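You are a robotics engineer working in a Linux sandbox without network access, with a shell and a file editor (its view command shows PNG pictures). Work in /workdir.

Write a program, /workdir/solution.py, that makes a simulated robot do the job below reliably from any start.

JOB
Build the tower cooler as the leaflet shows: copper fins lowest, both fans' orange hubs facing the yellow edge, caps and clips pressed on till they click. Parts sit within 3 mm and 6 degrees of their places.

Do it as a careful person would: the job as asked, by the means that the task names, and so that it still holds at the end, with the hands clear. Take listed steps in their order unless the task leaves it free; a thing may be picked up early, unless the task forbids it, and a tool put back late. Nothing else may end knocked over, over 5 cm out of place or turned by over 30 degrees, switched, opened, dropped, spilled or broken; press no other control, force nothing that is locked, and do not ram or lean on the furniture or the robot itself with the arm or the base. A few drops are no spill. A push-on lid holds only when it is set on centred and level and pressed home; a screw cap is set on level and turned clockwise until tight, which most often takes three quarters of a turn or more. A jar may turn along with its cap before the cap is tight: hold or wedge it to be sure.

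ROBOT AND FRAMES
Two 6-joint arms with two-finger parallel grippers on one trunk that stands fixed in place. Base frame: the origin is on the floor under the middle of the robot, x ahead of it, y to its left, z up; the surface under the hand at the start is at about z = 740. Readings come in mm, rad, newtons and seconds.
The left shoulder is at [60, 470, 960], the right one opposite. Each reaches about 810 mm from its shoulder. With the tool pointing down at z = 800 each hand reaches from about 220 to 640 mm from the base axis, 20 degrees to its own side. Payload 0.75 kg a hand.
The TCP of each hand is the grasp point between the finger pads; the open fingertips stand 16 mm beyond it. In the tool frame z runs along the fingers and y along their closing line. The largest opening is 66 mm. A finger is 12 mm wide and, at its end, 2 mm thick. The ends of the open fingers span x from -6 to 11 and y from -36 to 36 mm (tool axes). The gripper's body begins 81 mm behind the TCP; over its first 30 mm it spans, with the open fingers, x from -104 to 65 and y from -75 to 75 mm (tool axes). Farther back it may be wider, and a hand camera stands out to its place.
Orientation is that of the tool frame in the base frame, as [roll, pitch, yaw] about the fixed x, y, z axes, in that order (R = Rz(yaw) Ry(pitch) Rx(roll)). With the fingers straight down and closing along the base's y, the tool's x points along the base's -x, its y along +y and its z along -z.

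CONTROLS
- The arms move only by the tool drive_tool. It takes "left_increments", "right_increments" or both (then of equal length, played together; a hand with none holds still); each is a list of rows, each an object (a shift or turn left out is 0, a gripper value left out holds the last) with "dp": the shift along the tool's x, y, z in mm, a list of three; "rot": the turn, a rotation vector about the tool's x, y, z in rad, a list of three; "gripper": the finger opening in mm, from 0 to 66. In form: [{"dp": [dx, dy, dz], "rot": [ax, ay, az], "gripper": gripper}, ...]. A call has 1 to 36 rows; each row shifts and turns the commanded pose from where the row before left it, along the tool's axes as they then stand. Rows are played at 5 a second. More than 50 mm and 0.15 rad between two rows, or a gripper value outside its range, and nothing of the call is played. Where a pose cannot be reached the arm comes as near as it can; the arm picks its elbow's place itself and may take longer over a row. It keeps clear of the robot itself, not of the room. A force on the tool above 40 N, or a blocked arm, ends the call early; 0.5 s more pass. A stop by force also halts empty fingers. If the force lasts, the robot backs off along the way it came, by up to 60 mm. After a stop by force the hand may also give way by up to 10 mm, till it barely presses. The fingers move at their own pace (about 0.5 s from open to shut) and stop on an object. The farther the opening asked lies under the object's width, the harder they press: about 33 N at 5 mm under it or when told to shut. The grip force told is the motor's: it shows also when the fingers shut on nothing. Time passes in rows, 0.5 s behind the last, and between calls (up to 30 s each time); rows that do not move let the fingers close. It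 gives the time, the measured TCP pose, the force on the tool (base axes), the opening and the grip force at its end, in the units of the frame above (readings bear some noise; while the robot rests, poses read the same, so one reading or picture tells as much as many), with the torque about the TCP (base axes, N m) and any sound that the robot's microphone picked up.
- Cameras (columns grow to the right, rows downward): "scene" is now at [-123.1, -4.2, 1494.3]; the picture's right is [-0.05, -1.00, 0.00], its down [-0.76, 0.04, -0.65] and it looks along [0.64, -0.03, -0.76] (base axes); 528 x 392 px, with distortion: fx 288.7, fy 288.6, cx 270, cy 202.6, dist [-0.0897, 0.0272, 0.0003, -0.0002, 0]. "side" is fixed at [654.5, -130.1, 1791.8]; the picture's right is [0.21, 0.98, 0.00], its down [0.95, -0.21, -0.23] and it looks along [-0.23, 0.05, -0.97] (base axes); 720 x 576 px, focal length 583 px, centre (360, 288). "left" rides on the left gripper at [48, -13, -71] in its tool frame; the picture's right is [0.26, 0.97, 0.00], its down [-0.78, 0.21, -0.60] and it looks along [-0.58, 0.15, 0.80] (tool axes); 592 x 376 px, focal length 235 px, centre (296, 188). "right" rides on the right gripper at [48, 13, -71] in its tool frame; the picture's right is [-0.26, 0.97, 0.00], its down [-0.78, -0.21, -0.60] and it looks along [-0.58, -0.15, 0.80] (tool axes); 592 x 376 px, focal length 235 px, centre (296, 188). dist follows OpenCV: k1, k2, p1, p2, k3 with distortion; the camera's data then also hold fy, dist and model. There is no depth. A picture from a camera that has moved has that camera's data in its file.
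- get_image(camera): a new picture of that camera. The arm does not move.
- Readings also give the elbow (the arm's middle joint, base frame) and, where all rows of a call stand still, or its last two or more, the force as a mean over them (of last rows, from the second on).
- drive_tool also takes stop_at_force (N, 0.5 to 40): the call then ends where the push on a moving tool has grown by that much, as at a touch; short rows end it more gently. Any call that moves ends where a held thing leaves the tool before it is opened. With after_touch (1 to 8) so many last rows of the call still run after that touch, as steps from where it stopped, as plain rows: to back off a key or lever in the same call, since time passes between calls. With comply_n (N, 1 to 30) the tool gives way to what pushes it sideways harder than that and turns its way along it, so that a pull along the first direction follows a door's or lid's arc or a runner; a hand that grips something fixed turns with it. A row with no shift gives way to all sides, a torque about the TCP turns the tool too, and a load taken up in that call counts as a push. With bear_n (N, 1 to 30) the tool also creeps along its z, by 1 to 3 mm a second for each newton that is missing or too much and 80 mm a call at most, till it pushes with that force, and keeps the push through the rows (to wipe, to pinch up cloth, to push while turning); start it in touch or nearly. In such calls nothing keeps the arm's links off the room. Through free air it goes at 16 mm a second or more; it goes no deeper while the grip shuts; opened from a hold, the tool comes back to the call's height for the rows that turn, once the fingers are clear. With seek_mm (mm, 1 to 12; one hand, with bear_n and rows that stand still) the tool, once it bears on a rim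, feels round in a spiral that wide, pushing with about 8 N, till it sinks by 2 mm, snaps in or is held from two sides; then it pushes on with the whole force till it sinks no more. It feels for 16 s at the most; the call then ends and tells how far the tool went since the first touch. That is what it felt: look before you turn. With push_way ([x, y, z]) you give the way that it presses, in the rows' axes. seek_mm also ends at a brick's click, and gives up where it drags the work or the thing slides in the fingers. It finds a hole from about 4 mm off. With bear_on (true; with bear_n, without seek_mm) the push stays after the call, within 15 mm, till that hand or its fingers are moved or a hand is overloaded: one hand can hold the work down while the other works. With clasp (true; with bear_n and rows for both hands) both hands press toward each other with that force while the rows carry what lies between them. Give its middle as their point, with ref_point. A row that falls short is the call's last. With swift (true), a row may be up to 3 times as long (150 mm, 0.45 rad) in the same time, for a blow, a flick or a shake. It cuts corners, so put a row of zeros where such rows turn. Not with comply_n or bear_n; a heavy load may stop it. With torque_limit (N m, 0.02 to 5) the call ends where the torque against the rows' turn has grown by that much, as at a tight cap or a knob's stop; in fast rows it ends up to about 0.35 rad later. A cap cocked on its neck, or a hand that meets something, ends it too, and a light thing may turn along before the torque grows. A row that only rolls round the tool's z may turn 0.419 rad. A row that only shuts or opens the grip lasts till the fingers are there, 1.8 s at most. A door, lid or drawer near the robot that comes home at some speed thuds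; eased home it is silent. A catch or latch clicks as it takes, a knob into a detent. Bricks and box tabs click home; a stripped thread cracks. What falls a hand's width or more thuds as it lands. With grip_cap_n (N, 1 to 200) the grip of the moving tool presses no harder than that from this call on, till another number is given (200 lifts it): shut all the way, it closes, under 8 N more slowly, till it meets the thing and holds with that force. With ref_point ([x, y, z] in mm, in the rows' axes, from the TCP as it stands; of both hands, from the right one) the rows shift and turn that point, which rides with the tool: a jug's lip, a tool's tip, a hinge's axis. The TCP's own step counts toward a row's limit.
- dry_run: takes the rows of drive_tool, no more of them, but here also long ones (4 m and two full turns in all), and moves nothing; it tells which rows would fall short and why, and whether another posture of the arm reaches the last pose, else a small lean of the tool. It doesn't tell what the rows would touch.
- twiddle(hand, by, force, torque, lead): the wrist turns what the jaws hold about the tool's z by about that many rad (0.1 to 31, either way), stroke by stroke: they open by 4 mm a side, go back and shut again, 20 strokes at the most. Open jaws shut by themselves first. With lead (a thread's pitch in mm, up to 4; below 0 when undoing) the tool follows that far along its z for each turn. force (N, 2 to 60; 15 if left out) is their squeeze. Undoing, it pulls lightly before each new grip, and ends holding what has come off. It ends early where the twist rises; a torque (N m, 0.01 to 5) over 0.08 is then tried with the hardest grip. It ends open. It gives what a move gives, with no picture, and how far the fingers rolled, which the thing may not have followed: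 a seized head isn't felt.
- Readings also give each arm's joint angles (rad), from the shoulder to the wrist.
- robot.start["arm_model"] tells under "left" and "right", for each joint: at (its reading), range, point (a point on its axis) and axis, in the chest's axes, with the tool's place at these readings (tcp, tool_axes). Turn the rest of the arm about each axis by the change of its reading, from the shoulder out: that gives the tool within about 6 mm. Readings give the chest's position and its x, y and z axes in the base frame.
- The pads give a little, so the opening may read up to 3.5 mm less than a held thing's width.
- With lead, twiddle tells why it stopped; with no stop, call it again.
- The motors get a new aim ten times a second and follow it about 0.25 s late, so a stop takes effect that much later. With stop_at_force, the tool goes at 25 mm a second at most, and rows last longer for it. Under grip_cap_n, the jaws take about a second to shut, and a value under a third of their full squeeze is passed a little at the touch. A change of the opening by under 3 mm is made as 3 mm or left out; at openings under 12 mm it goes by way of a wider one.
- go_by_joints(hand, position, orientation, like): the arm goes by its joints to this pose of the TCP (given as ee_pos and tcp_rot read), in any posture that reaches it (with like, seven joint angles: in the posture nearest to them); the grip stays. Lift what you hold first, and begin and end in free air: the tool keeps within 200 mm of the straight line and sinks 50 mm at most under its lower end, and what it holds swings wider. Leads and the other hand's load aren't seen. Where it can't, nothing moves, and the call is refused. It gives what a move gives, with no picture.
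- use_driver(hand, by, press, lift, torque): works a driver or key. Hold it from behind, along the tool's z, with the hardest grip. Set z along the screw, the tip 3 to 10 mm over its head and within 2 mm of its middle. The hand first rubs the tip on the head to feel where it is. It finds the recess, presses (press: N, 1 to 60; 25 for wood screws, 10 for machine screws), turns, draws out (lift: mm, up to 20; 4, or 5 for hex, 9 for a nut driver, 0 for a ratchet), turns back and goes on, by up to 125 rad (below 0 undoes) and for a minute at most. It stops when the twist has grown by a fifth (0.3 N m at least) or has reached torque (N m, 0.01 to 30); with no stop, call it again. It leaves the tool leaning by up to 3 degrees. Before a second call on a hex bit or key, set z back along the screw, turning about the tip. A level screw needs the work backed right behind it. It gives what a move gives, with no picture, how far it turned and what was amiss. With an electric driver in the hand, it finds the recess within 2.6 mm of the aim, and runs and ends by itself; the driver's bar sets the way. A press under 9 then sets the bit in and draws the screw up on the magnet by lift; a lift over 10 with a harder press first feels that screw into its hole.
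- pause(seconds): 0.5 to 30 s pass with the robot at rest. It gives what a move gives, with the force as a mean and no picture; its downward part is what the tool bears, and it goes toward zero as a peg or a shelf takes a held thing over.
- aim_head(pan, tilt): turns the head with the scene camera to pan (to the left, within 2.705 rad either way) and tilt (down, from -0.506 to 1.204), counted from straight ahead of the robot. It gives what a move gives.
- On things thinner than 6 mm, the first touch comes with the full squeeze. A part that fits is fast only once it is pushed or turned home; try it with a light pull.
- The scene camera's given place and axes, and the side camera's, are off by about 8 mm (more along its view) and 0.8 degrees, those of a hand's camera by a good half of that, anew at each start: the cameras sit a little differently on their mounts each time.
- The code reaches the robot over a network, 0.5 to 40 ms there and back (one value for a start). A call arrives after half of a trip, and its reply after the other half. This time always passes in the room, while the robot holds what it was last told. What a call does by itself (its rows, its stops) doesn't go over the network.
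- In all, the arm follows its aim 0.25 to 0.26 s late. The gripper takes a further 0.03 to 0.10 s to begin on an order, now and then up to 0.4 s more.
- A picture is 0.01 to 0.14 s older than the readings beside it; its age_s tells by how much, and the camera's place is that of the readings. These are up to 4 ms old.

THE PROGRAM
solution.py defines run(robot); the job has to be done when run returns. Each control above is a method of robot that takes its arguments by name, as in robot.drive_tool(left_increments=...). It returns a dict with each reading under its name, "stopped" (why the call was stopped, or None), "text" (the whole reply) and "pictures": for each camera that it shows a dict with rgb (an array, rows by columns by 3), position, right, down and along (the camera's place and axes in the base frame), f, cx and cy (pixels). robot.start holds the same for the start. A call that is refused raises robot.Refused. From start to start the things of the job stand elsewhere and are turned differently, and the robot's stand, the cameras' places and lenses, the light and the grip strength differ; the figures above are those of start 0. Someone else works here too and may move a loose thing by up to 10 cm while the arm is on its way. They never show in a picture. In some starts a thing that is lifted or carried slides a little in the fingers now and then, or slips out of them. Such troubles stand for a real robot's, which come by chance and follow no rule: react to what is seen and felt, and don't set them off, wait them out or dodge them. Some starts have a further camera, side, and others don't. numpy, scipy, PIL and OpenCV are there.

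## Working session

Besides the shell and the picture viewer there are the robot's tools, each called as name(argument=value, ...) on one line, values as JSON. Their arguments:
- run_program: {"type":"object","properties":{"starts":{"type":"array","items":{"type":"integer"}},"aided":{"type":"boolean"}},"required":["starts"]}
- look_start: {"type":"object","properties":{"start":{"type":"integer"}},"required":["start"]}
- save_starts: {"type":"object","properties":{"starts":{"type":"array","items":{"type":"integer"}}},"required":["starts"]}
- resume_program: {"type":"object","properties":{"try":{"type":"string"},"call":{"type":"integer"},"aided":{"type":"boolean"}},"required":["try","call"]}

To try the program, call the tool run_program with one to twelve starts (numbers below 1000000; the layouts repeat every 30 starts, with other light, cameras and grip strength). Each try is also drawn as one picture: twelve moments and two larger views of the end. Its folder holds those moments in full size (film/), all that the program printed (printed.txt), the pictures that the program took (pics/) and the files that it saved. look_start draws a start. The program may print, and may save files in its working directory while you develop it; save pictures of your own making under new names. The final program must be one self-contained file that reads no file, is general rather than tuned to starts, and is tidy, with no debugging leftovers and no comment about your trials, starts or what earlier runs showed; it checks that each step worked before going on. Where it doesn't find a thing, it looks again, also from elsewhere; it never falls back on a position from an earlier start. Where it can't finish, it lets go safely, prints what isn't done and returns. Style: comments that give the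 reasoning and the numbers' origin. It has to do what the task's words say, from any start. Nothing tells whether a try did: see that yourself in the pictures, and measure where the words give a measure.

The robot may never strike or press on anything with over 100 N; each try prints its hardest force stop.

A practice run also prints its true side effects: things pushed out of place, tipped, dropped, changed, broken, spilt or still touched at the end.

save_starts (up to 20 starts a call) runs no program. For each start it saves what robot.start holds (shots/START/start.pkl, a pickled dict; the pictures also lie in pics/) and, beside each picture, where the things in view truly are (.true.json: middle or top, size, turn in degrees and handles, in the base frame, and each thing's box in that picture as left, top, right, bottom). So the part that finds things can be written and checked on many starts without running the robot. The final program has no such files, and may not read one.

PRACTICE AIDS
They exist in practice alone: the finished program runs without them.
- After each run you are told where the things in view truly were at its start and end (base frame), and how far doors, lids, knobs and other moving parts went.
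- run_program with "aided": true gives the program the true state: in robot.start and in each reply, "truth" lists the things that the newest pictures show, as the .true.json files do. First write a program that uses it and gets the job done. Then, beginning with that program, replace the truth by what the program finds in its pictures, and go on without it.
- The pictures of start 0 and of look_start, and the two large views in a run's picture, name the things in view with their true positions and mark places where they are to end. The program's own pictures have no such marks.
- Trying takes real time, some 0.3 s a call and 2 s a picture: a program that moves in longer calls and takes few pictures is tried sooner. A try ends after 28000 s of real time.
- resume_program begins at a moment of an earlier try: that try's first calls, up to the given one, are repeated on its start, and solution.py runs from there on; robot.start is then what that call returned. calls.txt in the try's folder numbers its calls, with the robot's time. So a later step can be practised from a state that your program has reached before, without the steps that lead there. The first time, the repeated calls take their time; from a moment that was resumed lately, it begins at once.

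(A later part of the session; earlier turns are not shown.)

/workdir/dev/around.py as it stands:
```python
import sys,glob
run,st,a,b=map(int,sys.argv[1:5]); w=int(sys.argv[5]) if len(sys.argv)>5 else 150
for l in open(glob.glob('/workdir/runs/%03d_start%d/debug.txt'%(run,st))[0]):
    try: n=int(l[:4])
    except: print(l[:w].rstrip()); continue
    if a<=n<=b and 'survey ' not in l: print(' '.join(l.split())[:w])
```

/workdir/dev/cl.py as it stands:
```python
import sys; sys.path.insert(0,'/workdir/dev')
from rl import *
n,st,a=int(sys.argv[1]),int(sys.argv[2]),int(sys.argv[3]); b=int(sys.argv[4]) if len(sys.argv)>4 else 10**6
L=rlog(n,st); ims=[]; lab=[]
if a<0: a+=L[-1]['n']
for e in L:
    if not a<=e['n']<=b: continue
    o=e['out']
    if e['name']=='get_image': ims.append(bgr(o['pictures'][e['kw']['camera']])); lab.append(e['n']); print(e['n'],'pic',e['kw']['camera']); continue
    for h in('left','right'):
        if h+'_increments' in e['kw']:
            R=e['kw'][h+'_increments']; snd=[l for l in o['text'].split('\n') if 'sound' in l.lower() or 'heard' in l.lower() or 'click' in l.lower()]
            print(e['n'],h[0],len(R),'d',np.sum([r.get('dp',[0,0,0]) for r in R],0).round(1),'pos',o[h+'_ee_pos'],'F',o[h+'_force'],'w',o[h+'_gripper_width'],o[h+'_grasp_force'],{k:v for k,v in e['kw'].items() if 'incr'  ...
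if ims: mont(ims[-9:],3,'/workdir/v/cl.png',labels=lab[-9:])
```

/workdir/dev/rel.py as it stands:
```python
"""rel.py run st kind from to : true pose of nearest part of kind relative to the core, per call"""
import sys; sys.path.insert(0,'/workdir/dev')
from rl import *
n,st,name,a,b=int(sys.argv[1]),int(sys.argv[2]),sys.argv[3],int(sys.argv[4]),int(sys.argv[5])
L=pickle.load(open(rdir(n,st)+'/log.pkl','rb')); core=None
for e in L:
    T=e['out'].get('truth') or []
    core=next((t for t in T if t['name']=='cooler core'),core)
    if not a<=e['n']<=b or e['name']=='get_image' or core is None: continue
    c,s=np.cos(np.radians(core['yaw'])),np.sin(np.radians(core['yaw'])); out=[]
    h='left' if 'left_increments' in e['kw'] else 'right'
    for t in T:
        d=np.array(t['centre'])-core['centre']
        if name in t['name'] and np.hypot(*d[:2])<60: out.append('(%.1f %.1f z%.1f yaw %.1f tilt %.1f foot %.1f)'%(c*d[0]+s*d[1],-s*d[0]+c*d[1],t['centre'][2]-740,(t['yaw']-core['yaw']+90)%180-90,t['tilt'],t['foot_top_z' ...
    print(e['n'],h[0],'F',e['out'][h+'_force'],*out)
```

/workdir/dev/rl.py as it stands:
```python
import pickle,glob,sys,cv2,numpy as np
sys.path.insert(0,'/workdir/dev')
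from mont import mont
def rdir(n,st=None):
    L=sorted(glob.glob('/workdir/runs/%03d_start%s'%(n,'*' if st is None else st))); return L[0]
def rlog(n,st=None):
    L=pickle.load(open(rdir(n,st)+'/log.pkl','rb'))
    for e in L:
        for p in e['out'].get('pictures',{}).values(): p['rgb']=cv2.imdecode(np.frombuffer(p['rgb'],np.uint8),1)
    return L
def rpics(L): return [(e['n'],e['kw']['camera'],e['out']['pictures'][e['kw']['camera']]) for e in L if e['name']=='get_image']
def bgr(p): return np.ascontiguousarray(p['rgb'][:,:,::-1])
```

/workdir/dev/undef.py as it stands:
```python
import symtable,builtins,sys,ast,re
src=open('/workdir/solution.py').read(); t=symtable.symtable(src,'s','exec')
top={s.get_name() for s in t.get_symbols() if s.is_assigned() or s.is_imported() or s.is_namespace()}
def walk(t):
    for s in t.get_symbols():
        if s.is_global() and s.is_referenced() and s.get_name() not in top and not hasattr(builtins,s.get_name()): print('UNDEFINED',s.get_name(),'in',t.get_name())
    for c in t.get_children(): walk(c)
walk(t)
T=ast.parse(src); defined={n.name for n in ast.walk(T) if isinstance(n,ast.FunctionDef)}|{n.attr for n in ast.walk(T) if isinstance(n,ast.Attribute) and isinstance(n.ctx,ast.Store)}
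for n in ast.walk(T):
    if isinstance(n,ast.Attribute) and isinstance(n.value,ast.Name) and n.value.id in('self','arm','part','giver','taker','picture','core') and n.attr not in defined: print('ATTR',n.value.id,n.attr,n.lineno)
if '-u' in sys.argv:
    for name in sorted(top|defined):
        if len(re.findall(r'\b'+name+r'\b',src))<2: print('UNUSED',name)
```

```bash
cd /workdir && python dev/around.py 26 10 622 660 130 | grep -v "vantage" | head -32;  python dev/rel.py 26 10 "clip" 634 652 | cut -c1-150; python dev/rel.py 26 10 "fan" 650 650 | cut -c1-250;
```

```text
624 load clip 0.78 116 [ 0.26 -1.31 0.38 0.49 -0.27 0.38]
626 load clip 0.65 120 [-0. -0.32 0.14 0.44 0.14 0. ]
626 measure core 0.78 361 [-1.29 -0.09 -1.01 -0.06 0.67 -0.22] [0. 0.71 0.42]
630 hover h 6 miss [0.1 0.11 5.81]
631 sinks to 5.0: 5.8 [-0.32 0.11 -0.14 -0. -0.06] False
632 stir 5.8 -> 5.1 [0.94 0.83] [-1.9, 3.5, 2.4] False
633 stir 5.1 -> 5.1 [0.47 1.11] [-2.4, 3.3, 1.6] False
634 push 6 [0.45 1.31 5.13] [-0.4, 2.0, 6.6] 8.8 False
635 push 9 [0.56 1.31 5.13] [-0.2, 0.4, 12.4] 8.8 False
636 push 12 [0.76 1.32 5.44] [-2.3, 2.8, 14.5] 8.8 False
637 push 14 [0.76 1.32 5.42] [0.2, 1.7, 15.7] 8.8 False
641 load clip 0.7 126 [-0. -0.34 0.19 0.32 -0.03 0.37]
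641 measure core 0.8 388 [ 0.14 -0.28 -0.32 -0.05 -0.04 0.03] [0. 0.71 0.33]
648 hover h 2 miss [-0.44 -0.41 1.64]
649 sinks to 5.0: 6.5 [ 0.1 -0.83 0.18 0.06 0.05] False
650 stir 6.5 -> 5.5 [ 0.72 -0.1 ] [0.3, 1.3, 5.4] False
651 stir 5.5 -> 5.5 [ 0.93 -0.1 ] [-0.9, 2.1, 5.2] False
652 push 6 [ 0.94 -0.01 5.61] [1.9, -1.4, 12.1] 8.8 False
653 push 9 [1.03 0.09 5.7 ] [1.8, -0.5, 12.9] 8.8 False
654 push 12 [1.03 0.09 5.7 ] [0.5, 0.7, 13.7] 8.8 False
655 push 14 [1.03 0.09 5.8 ] [-1.1, -0.2, 14.8] 8.8 False
659 load clip 0.71 125 [ 0.03 -0.05 0.23 0.26 -0.11 0.15]
659 measure core 0.78 376 [ 0. 0.28 0.25 0.01 -0. -0.07] [0. 0.71 0.33]
634 l F [-0.4, 2.0, 6.6] (-36.3 -5.3 z124.0 yaw 0.0 tilt 4.0 foot 108.0)
635 l F [-0.2, 0.4, 12.4] (-36.3 -5.3 z124.0 yaw 0.0 tilt 4.0 foot 108.0)
636 l F [-2.3, 2.8, 14.5] (-36.3 -5.3 z124.0 yaw 0.0 tilt 4.0 foot 108.0)
637 l F [0.2, 1.7, 15.7] (-36.3 -5.3 z124.0 yaw 0.0 tilt 4.0 foot 108.0)
638 l F [1.6, -3.8, 3.8] (-36.3 -5.3 z124.0 yaw 0.0 tilt 4.0 foot 108.0)
639 l F [0.1, 0.2, -0.1] (-36.0 -4.4 z146.0 yaw 0.0 tilt 4.0 foot 131.0)
640 l F [-3.6, 6.2, 0.9] (-11.1 -28.9 z183.0 yaw 0.0 tilt 4.0 foot 167.0)
642 l F [3.1, -6.5, 0.5] (-35.2 -7.9 z146.0 yaw 0.0 tilt 4.0 foot 130.0)
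643 l F [0.9, -0.2, 0.1] (-35.7 -6.6 z142.0 yaw -1.0 tilt 4.0 foot 126.0)
644 l F [1.5, -2.0, 0.1] (-35.4 -5.7 z140.0 yaw -1.0 tilt 4.0 foot 124.0)
645 l F [-3.0, 4.1, -0.1] (-35.7 -6.6 z137.0 yaw 0.0 tilt 4.0 foot 122.0)
646 l F [-0.2, 0.8, 0.5] (-35.4 -5.7 z137.0 yaw -1.0 tilt 4.0 foot 120.0)
647 l F [-1.5, 1.7, -0.2] (-37.0 -7.2 z133.0 yaw 0.0 tilt 4.0 foot 117.0)
648 l F [2.1, -4.5, -0.2] (-35.7 -6.6 z133.0 yaw 0.0 tilt 4.0 foot 117.0)
649 l F [0.2, -0.2, 2.4] (-34.5 -6.1 z125.0 yaw 0.0 tilt 4.0 foot 109.0)
650 l F [0.3, 1.3, 5.4] (-35.4 -5.7 z124.0 yaw -1.0 tilt 4.0 foot 108.0)
651 l F [-0.9, 2.1, 5.2] (-35.4 -5.7 z124.0 yaw 0.0 tilt 4.0 foot 108.0)
652 l F [1.9, -1.4, 12.1] (-35.4 -5.7 z124.0 yaw 0.0 tilt 4.0 foot 108.0)
650 l F [0.3, 1.3, 5.4] (0.0 0.0 z39.0 yaw 1.0 tilt 0.0 foot 28.0) (0.3 -35.5 z77.0 yaw 1.0 tilt 0.0 foot 37.0) (-0.7 34.5 z77.0 yaw 1.0 tilt 0.0 foot 37.0) (-35.4 -5.7 z124.0 yaw -1.0 tilt 4.0 foot 108.0)
```

```bash
cd /workdir && python dev/around.py 26 10 596 624 130; echo; python dev/around.py 26 12 735 756 130; echo; python dev/around.py 26 13 676 698 130; python dev/cl.py 26 10 606 626 >/dev/null
```

```text
598 measure core 0.61 484 [-0.55 1.12 -3.1 0.14 -0.3 -0.42] [0. 0.07 0.58]
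598 over_seat fan 0.76 116 0 [-0.21 1.19 3.57 0.76 -0.83 -0.14]
598 STEP 14 clip
601 measure clip 0.86 158 [-0.9 -0.11 -0.5 -0.1 -1.65 -1.21] [0.95 0.89]
603 measure clip 0.7 139 [ 1.45 0.11 0.51 -0.14 3.13 2.58] [0.9 0.72]
607 pick clip right pitch 0 skew 0 miss [-1.42 0.47 -0.02] width 8.8 9.3 33.6
609 load clip 0.69 84 [-0.54 -0.09 0.22 -0.05 0.04 -0.92]
609 LOAD clip 0.8 84 [-1.39 -0.18 0.27 -0.22 0.13 -2.8 ]
609 meeting right [380. 0. 950.] 59.99999999999999 45.0
611 load clip 0.75 84 [-0.19 0.1 -0.12 0.26 0.38 0.06]
614 sees 0.91 180 [ 0.06 -1.54 -2.2 1.33 -1.13 1.22]
616 sees 0.86 177 [ 0.49 -0.5 0.58 1.51 -1.6 0.17]
620 took [ 0.41 -1.25 -0.11 0.01 -0.04 0.26] 8.8
624 load clip 0.78 116 [ 0.26 -1.31 0.38 0.49 -0.27 0.38]
624 vantage 0.83 [ 24.83 -25.17 -30.14]

738 pick clip right pitch 0 skew 0 miss [0.29 0.32 1.69] width 8.8 9.3 32.8
740 load clip 0.78 85 [ 0.22 0.19 -0.53 -0.2 -0.1 -0.16]
740 meeting right [430. 0. 950.] 59.99999999999999 45.0
742 load clip 0.6 83 [-0.02 -0. 0.07 -0.13 -0.05 -0.01]
742 LOAD clip 0.7 82 [-2. 0.13 0.96 0.67 -0.51 3.73]
745 sees 0.89 139 [ 1.75 4.33 1.03 0.68 -3.23 -2.14]
747 sees 0.89 145 [ 0.37 3.68 2.72 0.1 -3.86 0.01]
751 took [-0.77 -1.19 -2.76 0.13 -0.43 0.21] 0.0
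752 Once more, as the handover missed.

676 heard: snap
676 push 10 [-0.52 0.58 -0.94] [-1.5, 1.0, 13.2] 0.0 True
678 STEP 15 clip
681 measure clip 0.86 195 [-2.62 0.68 -1.19 0.16 -1.83 -5.21] [0.85 0.83]
683 measure clip 0.73 234 [-2.94 -1.45 -0.72 0.57 -4.19 -1.9 ] [0.9 0.72]
687 pick clip right pitch 0 skew 0 miss [-0.08 -0.27 0.09] width 0.0 9.3 25.5
688 Once more, as the fingers missed the clip.
691 measure clip 0.79 218 [ 0.11 -1.96 -0.37 0.24 -2.22 -0.54] [0.85 0.83]
693 measure clip 0.71 219 [-3.66 -4.51 -1.09 0.93 -2.02 -2.8 ] [0.85 0.78]
697 pick clip right pitch 8 skew 0 miss [-0.07 0.36 0.34] width 0.0 9.3 25.6
698 Once more, as the fingers missed the clip.
```

View /workdir/v/cl.png

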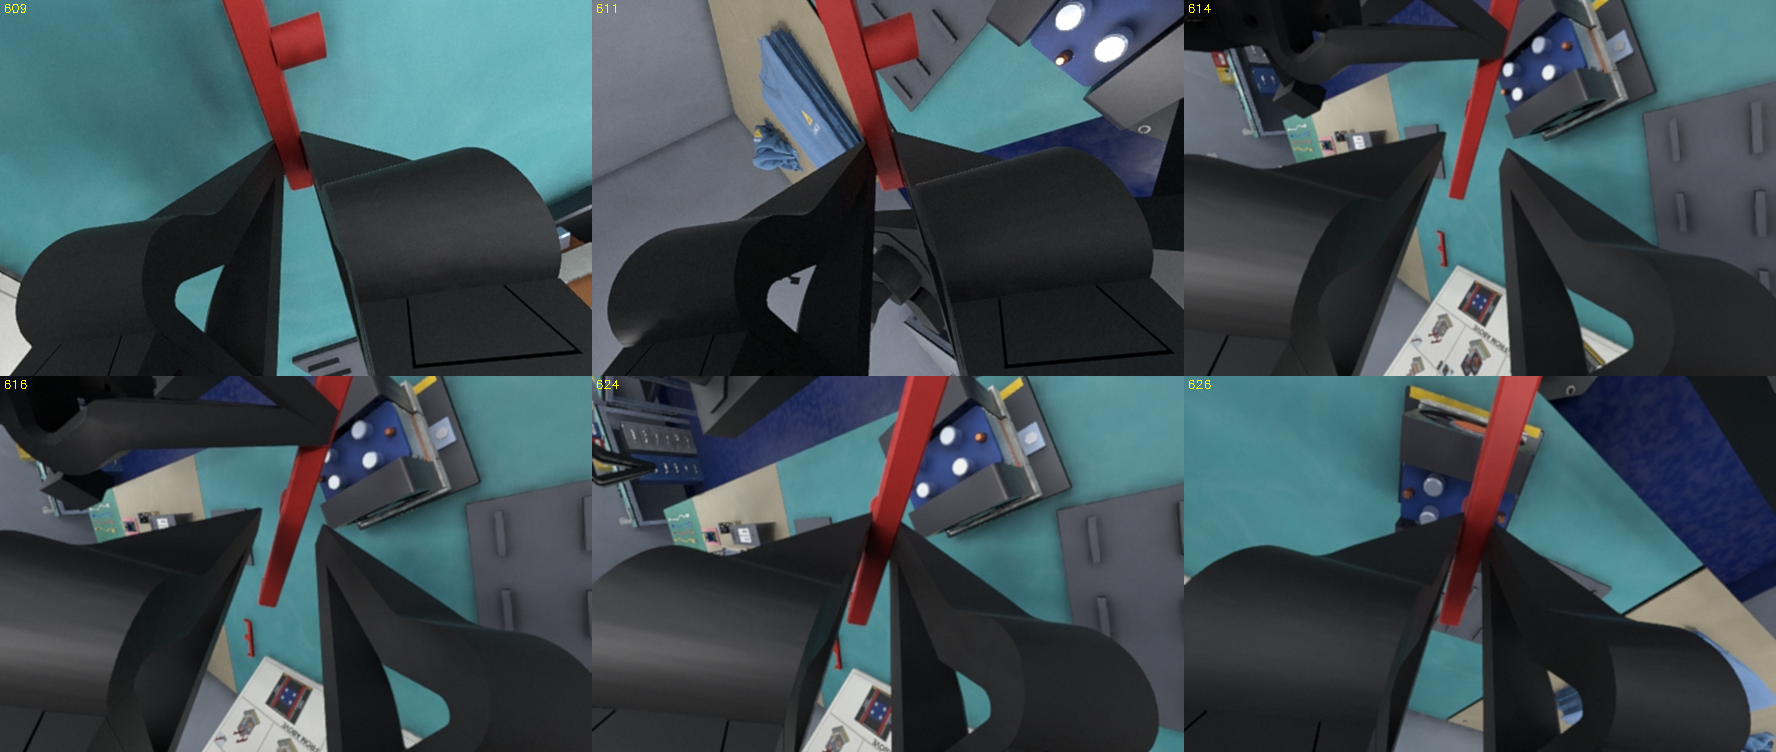

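```bash
cd /workdir && wc -l src/*.py && cat mk.sh && cat exp/full.py && cat exp/logger.py | head -120
```

```text
    71 src/a_geom.py
    93 src/b_shape.py
   136 src/c_parts.py
   193 src/d_picture.py
   251 src/e_arm.py
   198 src/f_sight.py
   141 src/g_world.py
   223 src/h_bench.py
   257 src/i_plan.py
   260 src/j_skills.py
   146 src/k_site.py
   209 src/l_fitting.py
   115 src/m_job.py
    11 src/z_run.py
  2304 total
#!/bin/bash
# mk.sh exp/eN.py  -> experiment build ; no arg -> production build
cd /workdir; if [ -n "$1" ]; then cat src/[a-z]_*.py exp/logger.py $1 > solution.py; else cat src/[a-z]_*.py > solution.py; fi; python -m py_compile solution.py
python dev/undef.py
def run(robot):
    r = Logged(robot); job(r, Builder(r))

# ---------------- dev logger
import pickle, time, traceback
np.set_printoptions(precision=2, suppress=True, linewidth=200)
import builtins
_dbg = open('debug.txt', 'w'); _R = []
def print(*a):
    builtins.print('%4d' % (_R[0].n if _R else 0), *a, file=_dbg, flush=True)
    if not str(a[0]).startswith(('  ', 'route')): builtins.print(_R[0].n if _R else 0, str(' '.join(map(str, a)))[-400:] if 'Traceback' in str(a[0]) else ' '.join(map(str, a))[:90])
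class Logged:
    def __init__(s, r): s.r = r; s.start = r.start; s.Refused = r.Refused; s.log = []; s.truth = r.start.get('truth'); s.n = 0; _R.append(s)
    def __getattr__(s, name):
        f = getattr(s.r, name)
        def call(**kw):
            out = f(**kw); s.n += 1
            e = dict(name=name, kw=kw, out={k: v for k, v in out.items() if k != 'pictures'}, n=s.n)
            if out.get('truth'): s.truth = out['truth']
            for l in out['text'].split('\n'):
                if l.startswith('heard'): print('   ' + l)
            e['out']['pictures'] = {c: {**p, 'rgb': cv2.imencode('.png', np.asarray(p['rgb']))[1].tobytes()} for c, p in (out.get('pictures') or {}).items() if name == 'get_image'}
            s.log.append(e); return out
        return call
    def save(s): pickle.dump(s.log, open('log.pkl', 'wb'))
NAME={'cooler core':'core','fan cradle':'cradle','copper fin pack':'copper','aluminium fin pack':'aluminium','top cover':'cover','cooler fan':'fan','pipe cap':'cap','fan clip':'clip'}
def save_state(b, n):
    pickle.dump(dict(arms=[{k: getattr(a, k) for k in ('side','shoulder','errors','q','aim','grip','opening','told_mount','mount')} for a in b.arms], sited=b.sited,
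                     parts=[(p.kind, p.pose) for p in b.standing()], extra=[(p.height, p.flat) for p in b.standing()], lost=[(p.kind, p.pose) for p in b.lost], mat=b.mat, built=b.built), open('state_%d.pkl' % n, 'wb'))
def load_state(r, run, start, n):
    import glob
    d = pickle.load(open(glob.glob('/workdir/runs/%03d_start%d/state_%d.pkl' % (run, start, n))[0], 'rb'))
    real = Arm.__init__
    def fake(s, robot, side):
        s.grip = 0; s.__dict__.update(next(a for a in d['arms'] if a['side'] == side)); s.robot = robot; s.load = s.grasp = s.held = s.hold = s.picture = None; s.clicked = False
    Arm.__init__ = fake; b = Builder(r); Arm.__init__ = real
    parts = [Stay(k, T) for k, T in d['parts']]; b.core = next(p for p in parts if p.kind == 'core'); b.loose = [p for p in parts if p.kind != 'core']; b.mat = d['mat']
    for p, (h, f) in zip(parts, d.get('extra', ())): p.height, p.flat = h, f
    b.sited = d.get('sited', True); b.lost = [Stay(k, T) for k, T in d.get('lost', ())]
    for k, T in d['built']: b.add_to_tower(k, T)
    if r is not None: r.n = n
    return b
def tru(r, kind): return [(t['centre'], t['yaw'], t['tilt'], t['foot_top_z']) for t in r.truth if NAME.get(t['name']) == kind]
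def job(r, b, upto=16, survey=True):
    t = time.process_time()
    try:
        if survey: b.survey(); print('  survey', len(b.loose), [p.kind for p in b.lost])
        for k, (kind, seat) in list(enumerate(STEPS))[len(b.built):upto]:
            print('  STEP', k, kind); save_state(b, r.n); b.do_step(k, kind, seat)
    except Failure as e: print('FAIL', e)
    except Exception: print(traceback.format_exc())
    save_state(b, r.n)
    try:
        b.withdraw(); b.unload(); a = b.nearest_arm(b.core.pose[:3, 3])
        for yaw in (0.9, -0.9): b.view(a, b.core.pose[:3, 3] + 70 * UP, 230, yaw)
        b.stand_back(); r.get_image(camera='scene')
    except Exception: print(traceback.format_exc())
    print('built %d cpu %.0f' % (len(b.built), time.process_time() - t)); r.save()
```

```bash
cd /workdir && cat src/a_geom.py src/b_shape.py src/c_parts.py
```

```text
import collections
import copy
import functools
import itertools
import re

import cv2
import numpy as np
from scipy.spatial import cKDTree
from scipy.spatial.transform import Rotation

# ======================================================================================
# Geometry.  Lengths are in mm, angles in rad, and a pose is a 4 x 4 matrix.
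# ======================================================================================
DEG = np.pi / 180
UP = np.array([0.0, 0.0, 1.0])
norm = np.linalg.norm
inv = np.linalg.inv


def unit(v):
    v = np.asarray(v, float)
    return v / np.maximum(norm(v, axis=-1, keepdims=True), 1e-12)


def wrap(a, period=2 * np.pi):
    return (a + period / 2) % period - period / 2


def shift(x=0.0, y=0.0, z=0.0):
    T = np.eye(4)
    T[:3, 3] = x, y, z
    return T


def turn(x=0.0, y=0.0, z=0.0):
    """The pose turned by this rotation vector."""
    T = np.eye(4)
    T[:3, :3] = cv2.Rodrigues(np.array([x, y, z], float))[0]
    return T


def step(v):
    """The pose for a six-vector: a shift, then a rotation vector."""
    return shift(*v[:3]) @ turn(*v[3:])


def offset(A, B):
    """The six-vector that leads from pose A to pose B, in A's axes."""
    D = inv(A) @ B
    return np.r_[D[:3, 3], Rotation.from_matrix(D[:3, :3]).as_rotvec()]


def carry(T, points):
    return np.asarray(points, float) @ T[:3, :3].T + T[:3, 3]


def heading(T, axis=0):
    return np.arctan2(T[1, axis], T[0, axis])


def lean(T):
    """The angle between a pose's z axis and the vertical."""
    return np.arccos(np.clip(T[2, 2], -1, 1))


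def level(T, z=None):
    """The same place and heading, standing upright (and at height z, if given)."""
    return shift(T[0, 3], T[1, 3], T[2, 3] if z is None else z) @ turn(z=heading(T))


# ======================================================================================
# Shapes: convex solids, and points on their edges to look for in pictures.
# ======================================================================================
def rectangle(x0, x1, y0, y1, radius=0.0):
    if not radius:
        return np.array([[x1, y0], [x1, y1], [x0, y1], [x0, y0]], float)
    a = np.linspace(-90, 0, 4) * DEG
    corners = rectangle(x0 + radius, x1 - radius, y0 + radius, y1 - radius)
    return np.vstack([c + radius * np.c_[np.cos(a + k * np.pi / 2), np.sin(a + k * np.pi / 2)]
                      for k, c in enumerate(corners)])


def circle(x, y, radius, sides=20):
    a = np.arange(sides) * 2 * np.pi / sides
    return np.c_[x + radius * np.cos(a), y + radius * np.sin(a)]


class Shape:
    """A union of convex solids.  Each edge point has a place, a tangent, the normals of its
    two faces, a flag for a crease (else it shows only as an outline) and a weight."""

    def __init__(self, spacing=2.5):
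        self.spacing = spacing
        self.solids = []
        self.edges = np.zeros((0, 14))

    def line(self, a, b, n1, n2, crease=True, weight=1.0):
        length = norm(b - a)
        n = int(length / self.spacing + 0.77) or 1
        at = a + np.outer((np.arange(n) + 0.5) / n, b - a)
        rest = np.r_[unit(b - a), n1, n2, crease, weight * min(1.0, 2 * length / n / self.spacing)]
        if weight:
            self.edges = np.vstack([self.edges, np.c_[at, np.tile(rest, (n, 1))]])

    def prism(self, outline, z0, z1, top=None, frame=np.eye(4), weights=(1.0, 1.0, 1.0)):
        """A solid between two anticlockwise outlines; weights: lower rim, sides, upper rim."""
        n = len(outline)
        low = carry(frame, np.c_[outline, np.full(n, z0)])
        high = carry(frame, np.c_[outline if top is None else top, np.full(n, z1)])
        up = frame[:3, 2]
        sides = unit(np.cross(np.roll(low, -1, 0) - low, high - low))
        for i in range(n):
            j = (i + 1) % n
            self.line(low[i], low[j], sides[i], -up, weight=weights[0])
            self.line(low[i], high[i], sides[i - 1], sides[i], sides[i - 1] @ sides[i] < 0.8, weights[1])
            self.line(high[i], high[j], sides[i], up, weight=weights[2])
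        normals = np.vstack([sides, up, -up])
        self.solids.append((normals, (normals * np.vstack([low, high[0], low[0]])).sum(1), np.vstack([low, high])))
        return self

    def mark(self, outline, z, frame=np.eye(4), weight=1.0):
        """The rim of a hole or of a painted patch on a flat face."""
        at = carry(frame, np.c_[outline, np.full(len(outline), z)])
        for a, b in zip(at, np.roll(at, -1, 0)):
            self.line(a, b, frame[:3, 2], frame[:3, 2], weight=weight)
        return self

    def add(self, other, T=np.eye(4), weight=1.0):
        R = T[:3, :3]
        if weight:
            e = other.edges.copy()
            e[:, :12] = (e[:, :12].reshape(-1, 4, 3) @ R.T).reshape(-1, 12)
            e[:, :3] += T[:3, 3]
            e[:, 13] *= weight
            self.edges = np.vstack([self.edges, e])
        for normals, levels, corners in other.solids:
            self.solids.append((normals @ R.T, levels + normals @ R.T @ T[:3, 3], carry(T, corners)))
        return self

    def hides(self, eye, points, margin=-0.15):
        """Which points have a solid between them and the eye (solids grown by margin)."""
        hidden = np.zeros(len(points), bool)
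        rays = points - eye
        for normals, levels, _ in self.solids:
            rate = rays @ normals.T
            t = (levels + margin - normals @ eye) / np.where(np.abs(rate) < 1e-9, 1e-9, rate)
            enter = np.where(rate < 0, t, 0).max(1)
            leave = np.where(rate >= 0, t, 1).min(1)
            hidden |= enter < leave
        return hidden

    def depth(self, points):
        """About how far each point lies inside the shape; negative outside."""
        return np.max([(levels - points @ normals.T).min(1) for normals, levels, _ in self.solids], axis=0)

    def seen_from(self, eye):
        e = self.edges
        front1 = ((eye - e[:, :3]) * e[:, 6:9]).sum(1) > 0
        front2 = ((eye - e[:, :3]) * e[:, 9:12]).sum(1) > 0
        e = e[(front1 != front2) | (front1 & (e[:, 12] > 0))]
        return e[~self.hides(eye, e[:, :3])]


# ======================================================================================
# The parts.  Sizes were measured with the hand cameras.  Each origin is the middle of the
# underside; x is the plates' long way, and the yellow edge and the hubs face -y.
# ======================================================================================
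PIPES = [(-17.0, -12.0), (17.0, -12.0), (-17.0, 12.0), (17.0, 12.0)]   # these take the caps
POSTS = [(-34.0, 0.0), (34.0, 0.0)]                                    # these take the clips
ROD_TOP = 112.0
BLOCK_TOP = 28.0        # the cradle sits on the core's copper block
CRADLE_DECK = 16.0      # the fin packs sit on the cradle's deck
POCKET_FLOOR = 9.0
POCKET_DEPTH = 13.0
POCKET_Y = 35.0
PLATE = 8.0             # thickness of a fin pack and of the cover
LAYER = 8.45            # and their distance in the stack
STACK_TOP = BLOCK_TOP + CRADLE_DECK + 6 * LAYER + PLATE
SOCKET_SEAT = ROD_TOP - 8       # a rod goes 8 mm deep into a cap or a clip
FAN_FACE = shift(z=40) @ turn(x=90 * DEG)


def drilled(shape, z):
    for x, y in PIPES + POSTS:
        shape.mark(circle(x, y, 3.25, 12), z, weight=1.3)
    return shape


def core_shape():
    s = Shape(3.0).prism(rectangle(-64.8, 64.8, -55.1, 55.1), 0, 15.6, weights=(0.4, 0.4, 1))
    s.mark(rectangle(-60.4, 60.4, -55.3, -47.7), 16.1)
    s.prism(rectangle(-39.6, 39.6, -19.3, 19.3), 15.6, 28.3, weights=(0.3, 0.3, 1))
    for x0, x1 in ((-59.8, -41), (41, 59.8)):
        s.prism(rectangle(x0, x1, -11.8, 11.8), 15.6, 23.3, weights=(0, 0, 0.6))
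    for x, y in PIPES + POSTS:
        s.prism(circle(x, y, 2.95, 12), 28.3, ROD_TOP - 2.2, weights=(0.5, 1, 0))
        s.prism(circle(x, y, 2.95, 12), ROD_TOP - 2.2, ROD_TOP, circle(x, y, 1.7, 12))
    return s


def cradle_shape():
    s = Shape(3.0).prism(rectangle(-44.1, 44.1, -51, 51), 0, POCKET_FLOOR, weights=(0.6, 0.6, 0))
    s.prism(rectangle(-44.1, 44.1, -22.1, 22.1, 2.2), POCKET_FLOOR, CRADLE_DECK, weights=(0.3, 0, 1))
    for flip in (np.eye(4), turn(z=np.pi)):
        for wall, rim in (((-44.1, 44.1, 48.1, 51), (-44.1, 44.1, 49.6, 51)),
                          ((40.5, 44.1, 24.8, 48.1), (42.5, 44.1, 24.8, 48.1)),
                          ((-44.1, -40.5, 24.8, 48.1), (-44.1, -42.5, 24.8, 48.1))):
            s.prism(rectangle(*wall), POCKET_FLOOR, 17.5, frame=flip, weights=(0, 0, 0))
            s.prism(rectangle(*wall), 17.5, 22, rectangle(*rim), flip, weights=(0.3, 0, 0.3))
    return drilled(s, CRADLE_DECK)


def plate_shape(corner):
    return drilled(Shape().prism(rectangle(-40.05, 40.05, -22.05, 22.05, corner), 0, PLATE, weights=(0.5, 0.3, 1)), PLATE)


def fan_shape():
    """From above only the short edges tell where a fan is along its length, so they count more."""
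    s = Shape().prism(rectangle(-40, 40, -40, 40, 4), -12.5, 12.5, frame=FAN_FACE, weights=(1, 3, 1))
    for face in (FAN_FACE, FAN_FACE @ turn(y=np.pi)):
        s.mark(circle(0, 0, 38, 40), 12.5, face, 0.5)
    return s.mark(circle(0, 0, 13, 24), 12.5, FAN_FACE)


def clip_shape():
    s = Shape(2.0).prism(rectangle(-5, 5, -51.5, 51.5), 14.7, 24)
    s.prism(circle(0, 0, 5.9), 0, 14.7, weights=(1, 1, 0))
    for flip in (np.eye(4), turn(z=np.pi)):
        s.line(*carry(flip, [(-5, 51.5, 24), (5, 51.5, 24)]), flip[:3, 1], UP, weight=3)     # as with a fan
        s.prism(rectangle(-5, 5, 48.2, 51.5), 5.2, 14.7, frame=flip, weights=(0, 1, 0))
        s.prism(rectangle(-5, 5, 50.8, 51.5), 1.4, 5.2, rectangle(-5, 5, 48.2, 51.5), flip, (0.6, 0.6, 0))
    return s


def cap_shape():
    """The sides mirror whatever is around, so the flat top counts most."""
    s = Shape(1.2).prism(circle(0, 0, 6, 24), 0, 11, weights=(0.6, 0.6, 0))
    s.mark(circle(0, 0, 3.2, 12), 0, turn(x=np.pi))
    return s.prism(circle(0, 0, 6, 24), 11, 12.3, circle(0, 0, 5.05, 24), weights=(0.6, 0, 1))


SHAPES = {"core": core_shape(), "cradle": cradle_shape(), "copper": plate_shape(2.3), "aluminium": plate_shape(2.3),
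          "cover": plate_shape(4.0), "fan": fan_shape(), "clip": clip_shape(), "cap": cap_shape()}

# The fingers are wedges that toe in by 6 degrees, so they hold with their tips.  The middle
# of the tips' edge lies beside the TCP.
TIP = np.array([3.6, 0.0, 15.4])
PALM = -73.5        # along the tool's z: where the rods' tops were felt to touch between the fingers


def finger_shape(opening):
    return fingers_at(round(2 * opening) / 2)


@functools.lru_cache(None)
def fingers_at(opening):
    s = Shape(3.0)
    for side in (-1, 1):
        def section(x0, x1, y0, y1):
            return rectangle(x0, x1, *sorted([side * (opening / 2 + y0), side * (opening / 2 + y1)]))
        s.prism(section(-28.4, 12.9, 5.7, 25.8), -55, 0, section(-4.95, 4.95, -0.07, 1.8),
                shift(*TIP) @ turn(y=-0.057), (0, 1, 1))
        s.prism(section(-16, 29.2, 5.7, 36), -48.6, -37.6, section(-14, 21.2, 5.7, 25), weights=(0, 0, 0))
        s.prism(section(-18, 29.2, 5.7, 36), -64.6, -48.6, weights=(0, 0, 0))
    return s


def box_points(x0, x1, y0, y1, z0, z1):
    """Points about 10 mm apart on a box's faces."""
    ticks = [np.linspace(a, b, int((b - a) / 10) + 2) for a, b in ((x0, x1), (y0, y1), (z0, z1))]
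    grid = np.stack(np.meshgrid(*ticks), -1).reshape(-1, 3)
    return grid[((grid == (x0, y0, z0)) | (grid == (x1, y1, z1))).any(1)]


# Behind the fingers: the rail, a pad on one side, the camera on the other, and the wrist.
HAND_BODY = np.vstack([box_points(-30, 28, -75, 75, -102, -78), box_points(-104, -40, -26, 26, -130, -86),
                       box_points(30, 68, -26, 26, -92, -64), box_points(-32, 32, -32, 32, -230, -110)])


def finger_points(opening):
    """Points on the fingers, closest together near the tips."""
    up = np.array([0, 2, 4, 7, 10, 14, 19, 25, 33, 44, 55, 66, 80, 93])[:, None, None]
    x = np.interp(up, (0, 55, 64, 80, 93), (-1.4, -22, -22, -22, -22)), np.interp(up, (0, 50, 64, 80), (8.6, 19, 29, 29))
    y = np.interp(up, (0, 55), (0, 5.7)), np.interp(up, (0, 55, 64), (1.9, 25.8, 30))
    grid = np.broadcast_arrays(x[0] + (x[1] - x[0]) * np.linspace(0, 1, 4)[:, None],
                               opening / 2 + y[0] + (y[1] - y[0]) * np.array([0, 1]), TIP[2] - up)
    points = np.stack(grid, -1).reshape(-1, 3)
    return np.vstack([points, points * (1, -1, 1)])


def hand_points(opening):
    return np.vstack([finger_points(opening), HAND_BODY])


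def clears_rods(tool, opening):
    """Whether a hand with this pose on the core misses the rods, which could pass between its points."""
    axes = carry(inv(tool), [(x, y, z) for x, y in PIPES + POSTS for z in np.linspace(BLOCK_TOP, ROD_TOP, 22)])
    return finger_shape(opening).depth(axes).max() < -5.5 and (axes[np.abs(axes[:, 0]) < 72, 2] > PALM - 0.5).all()
```

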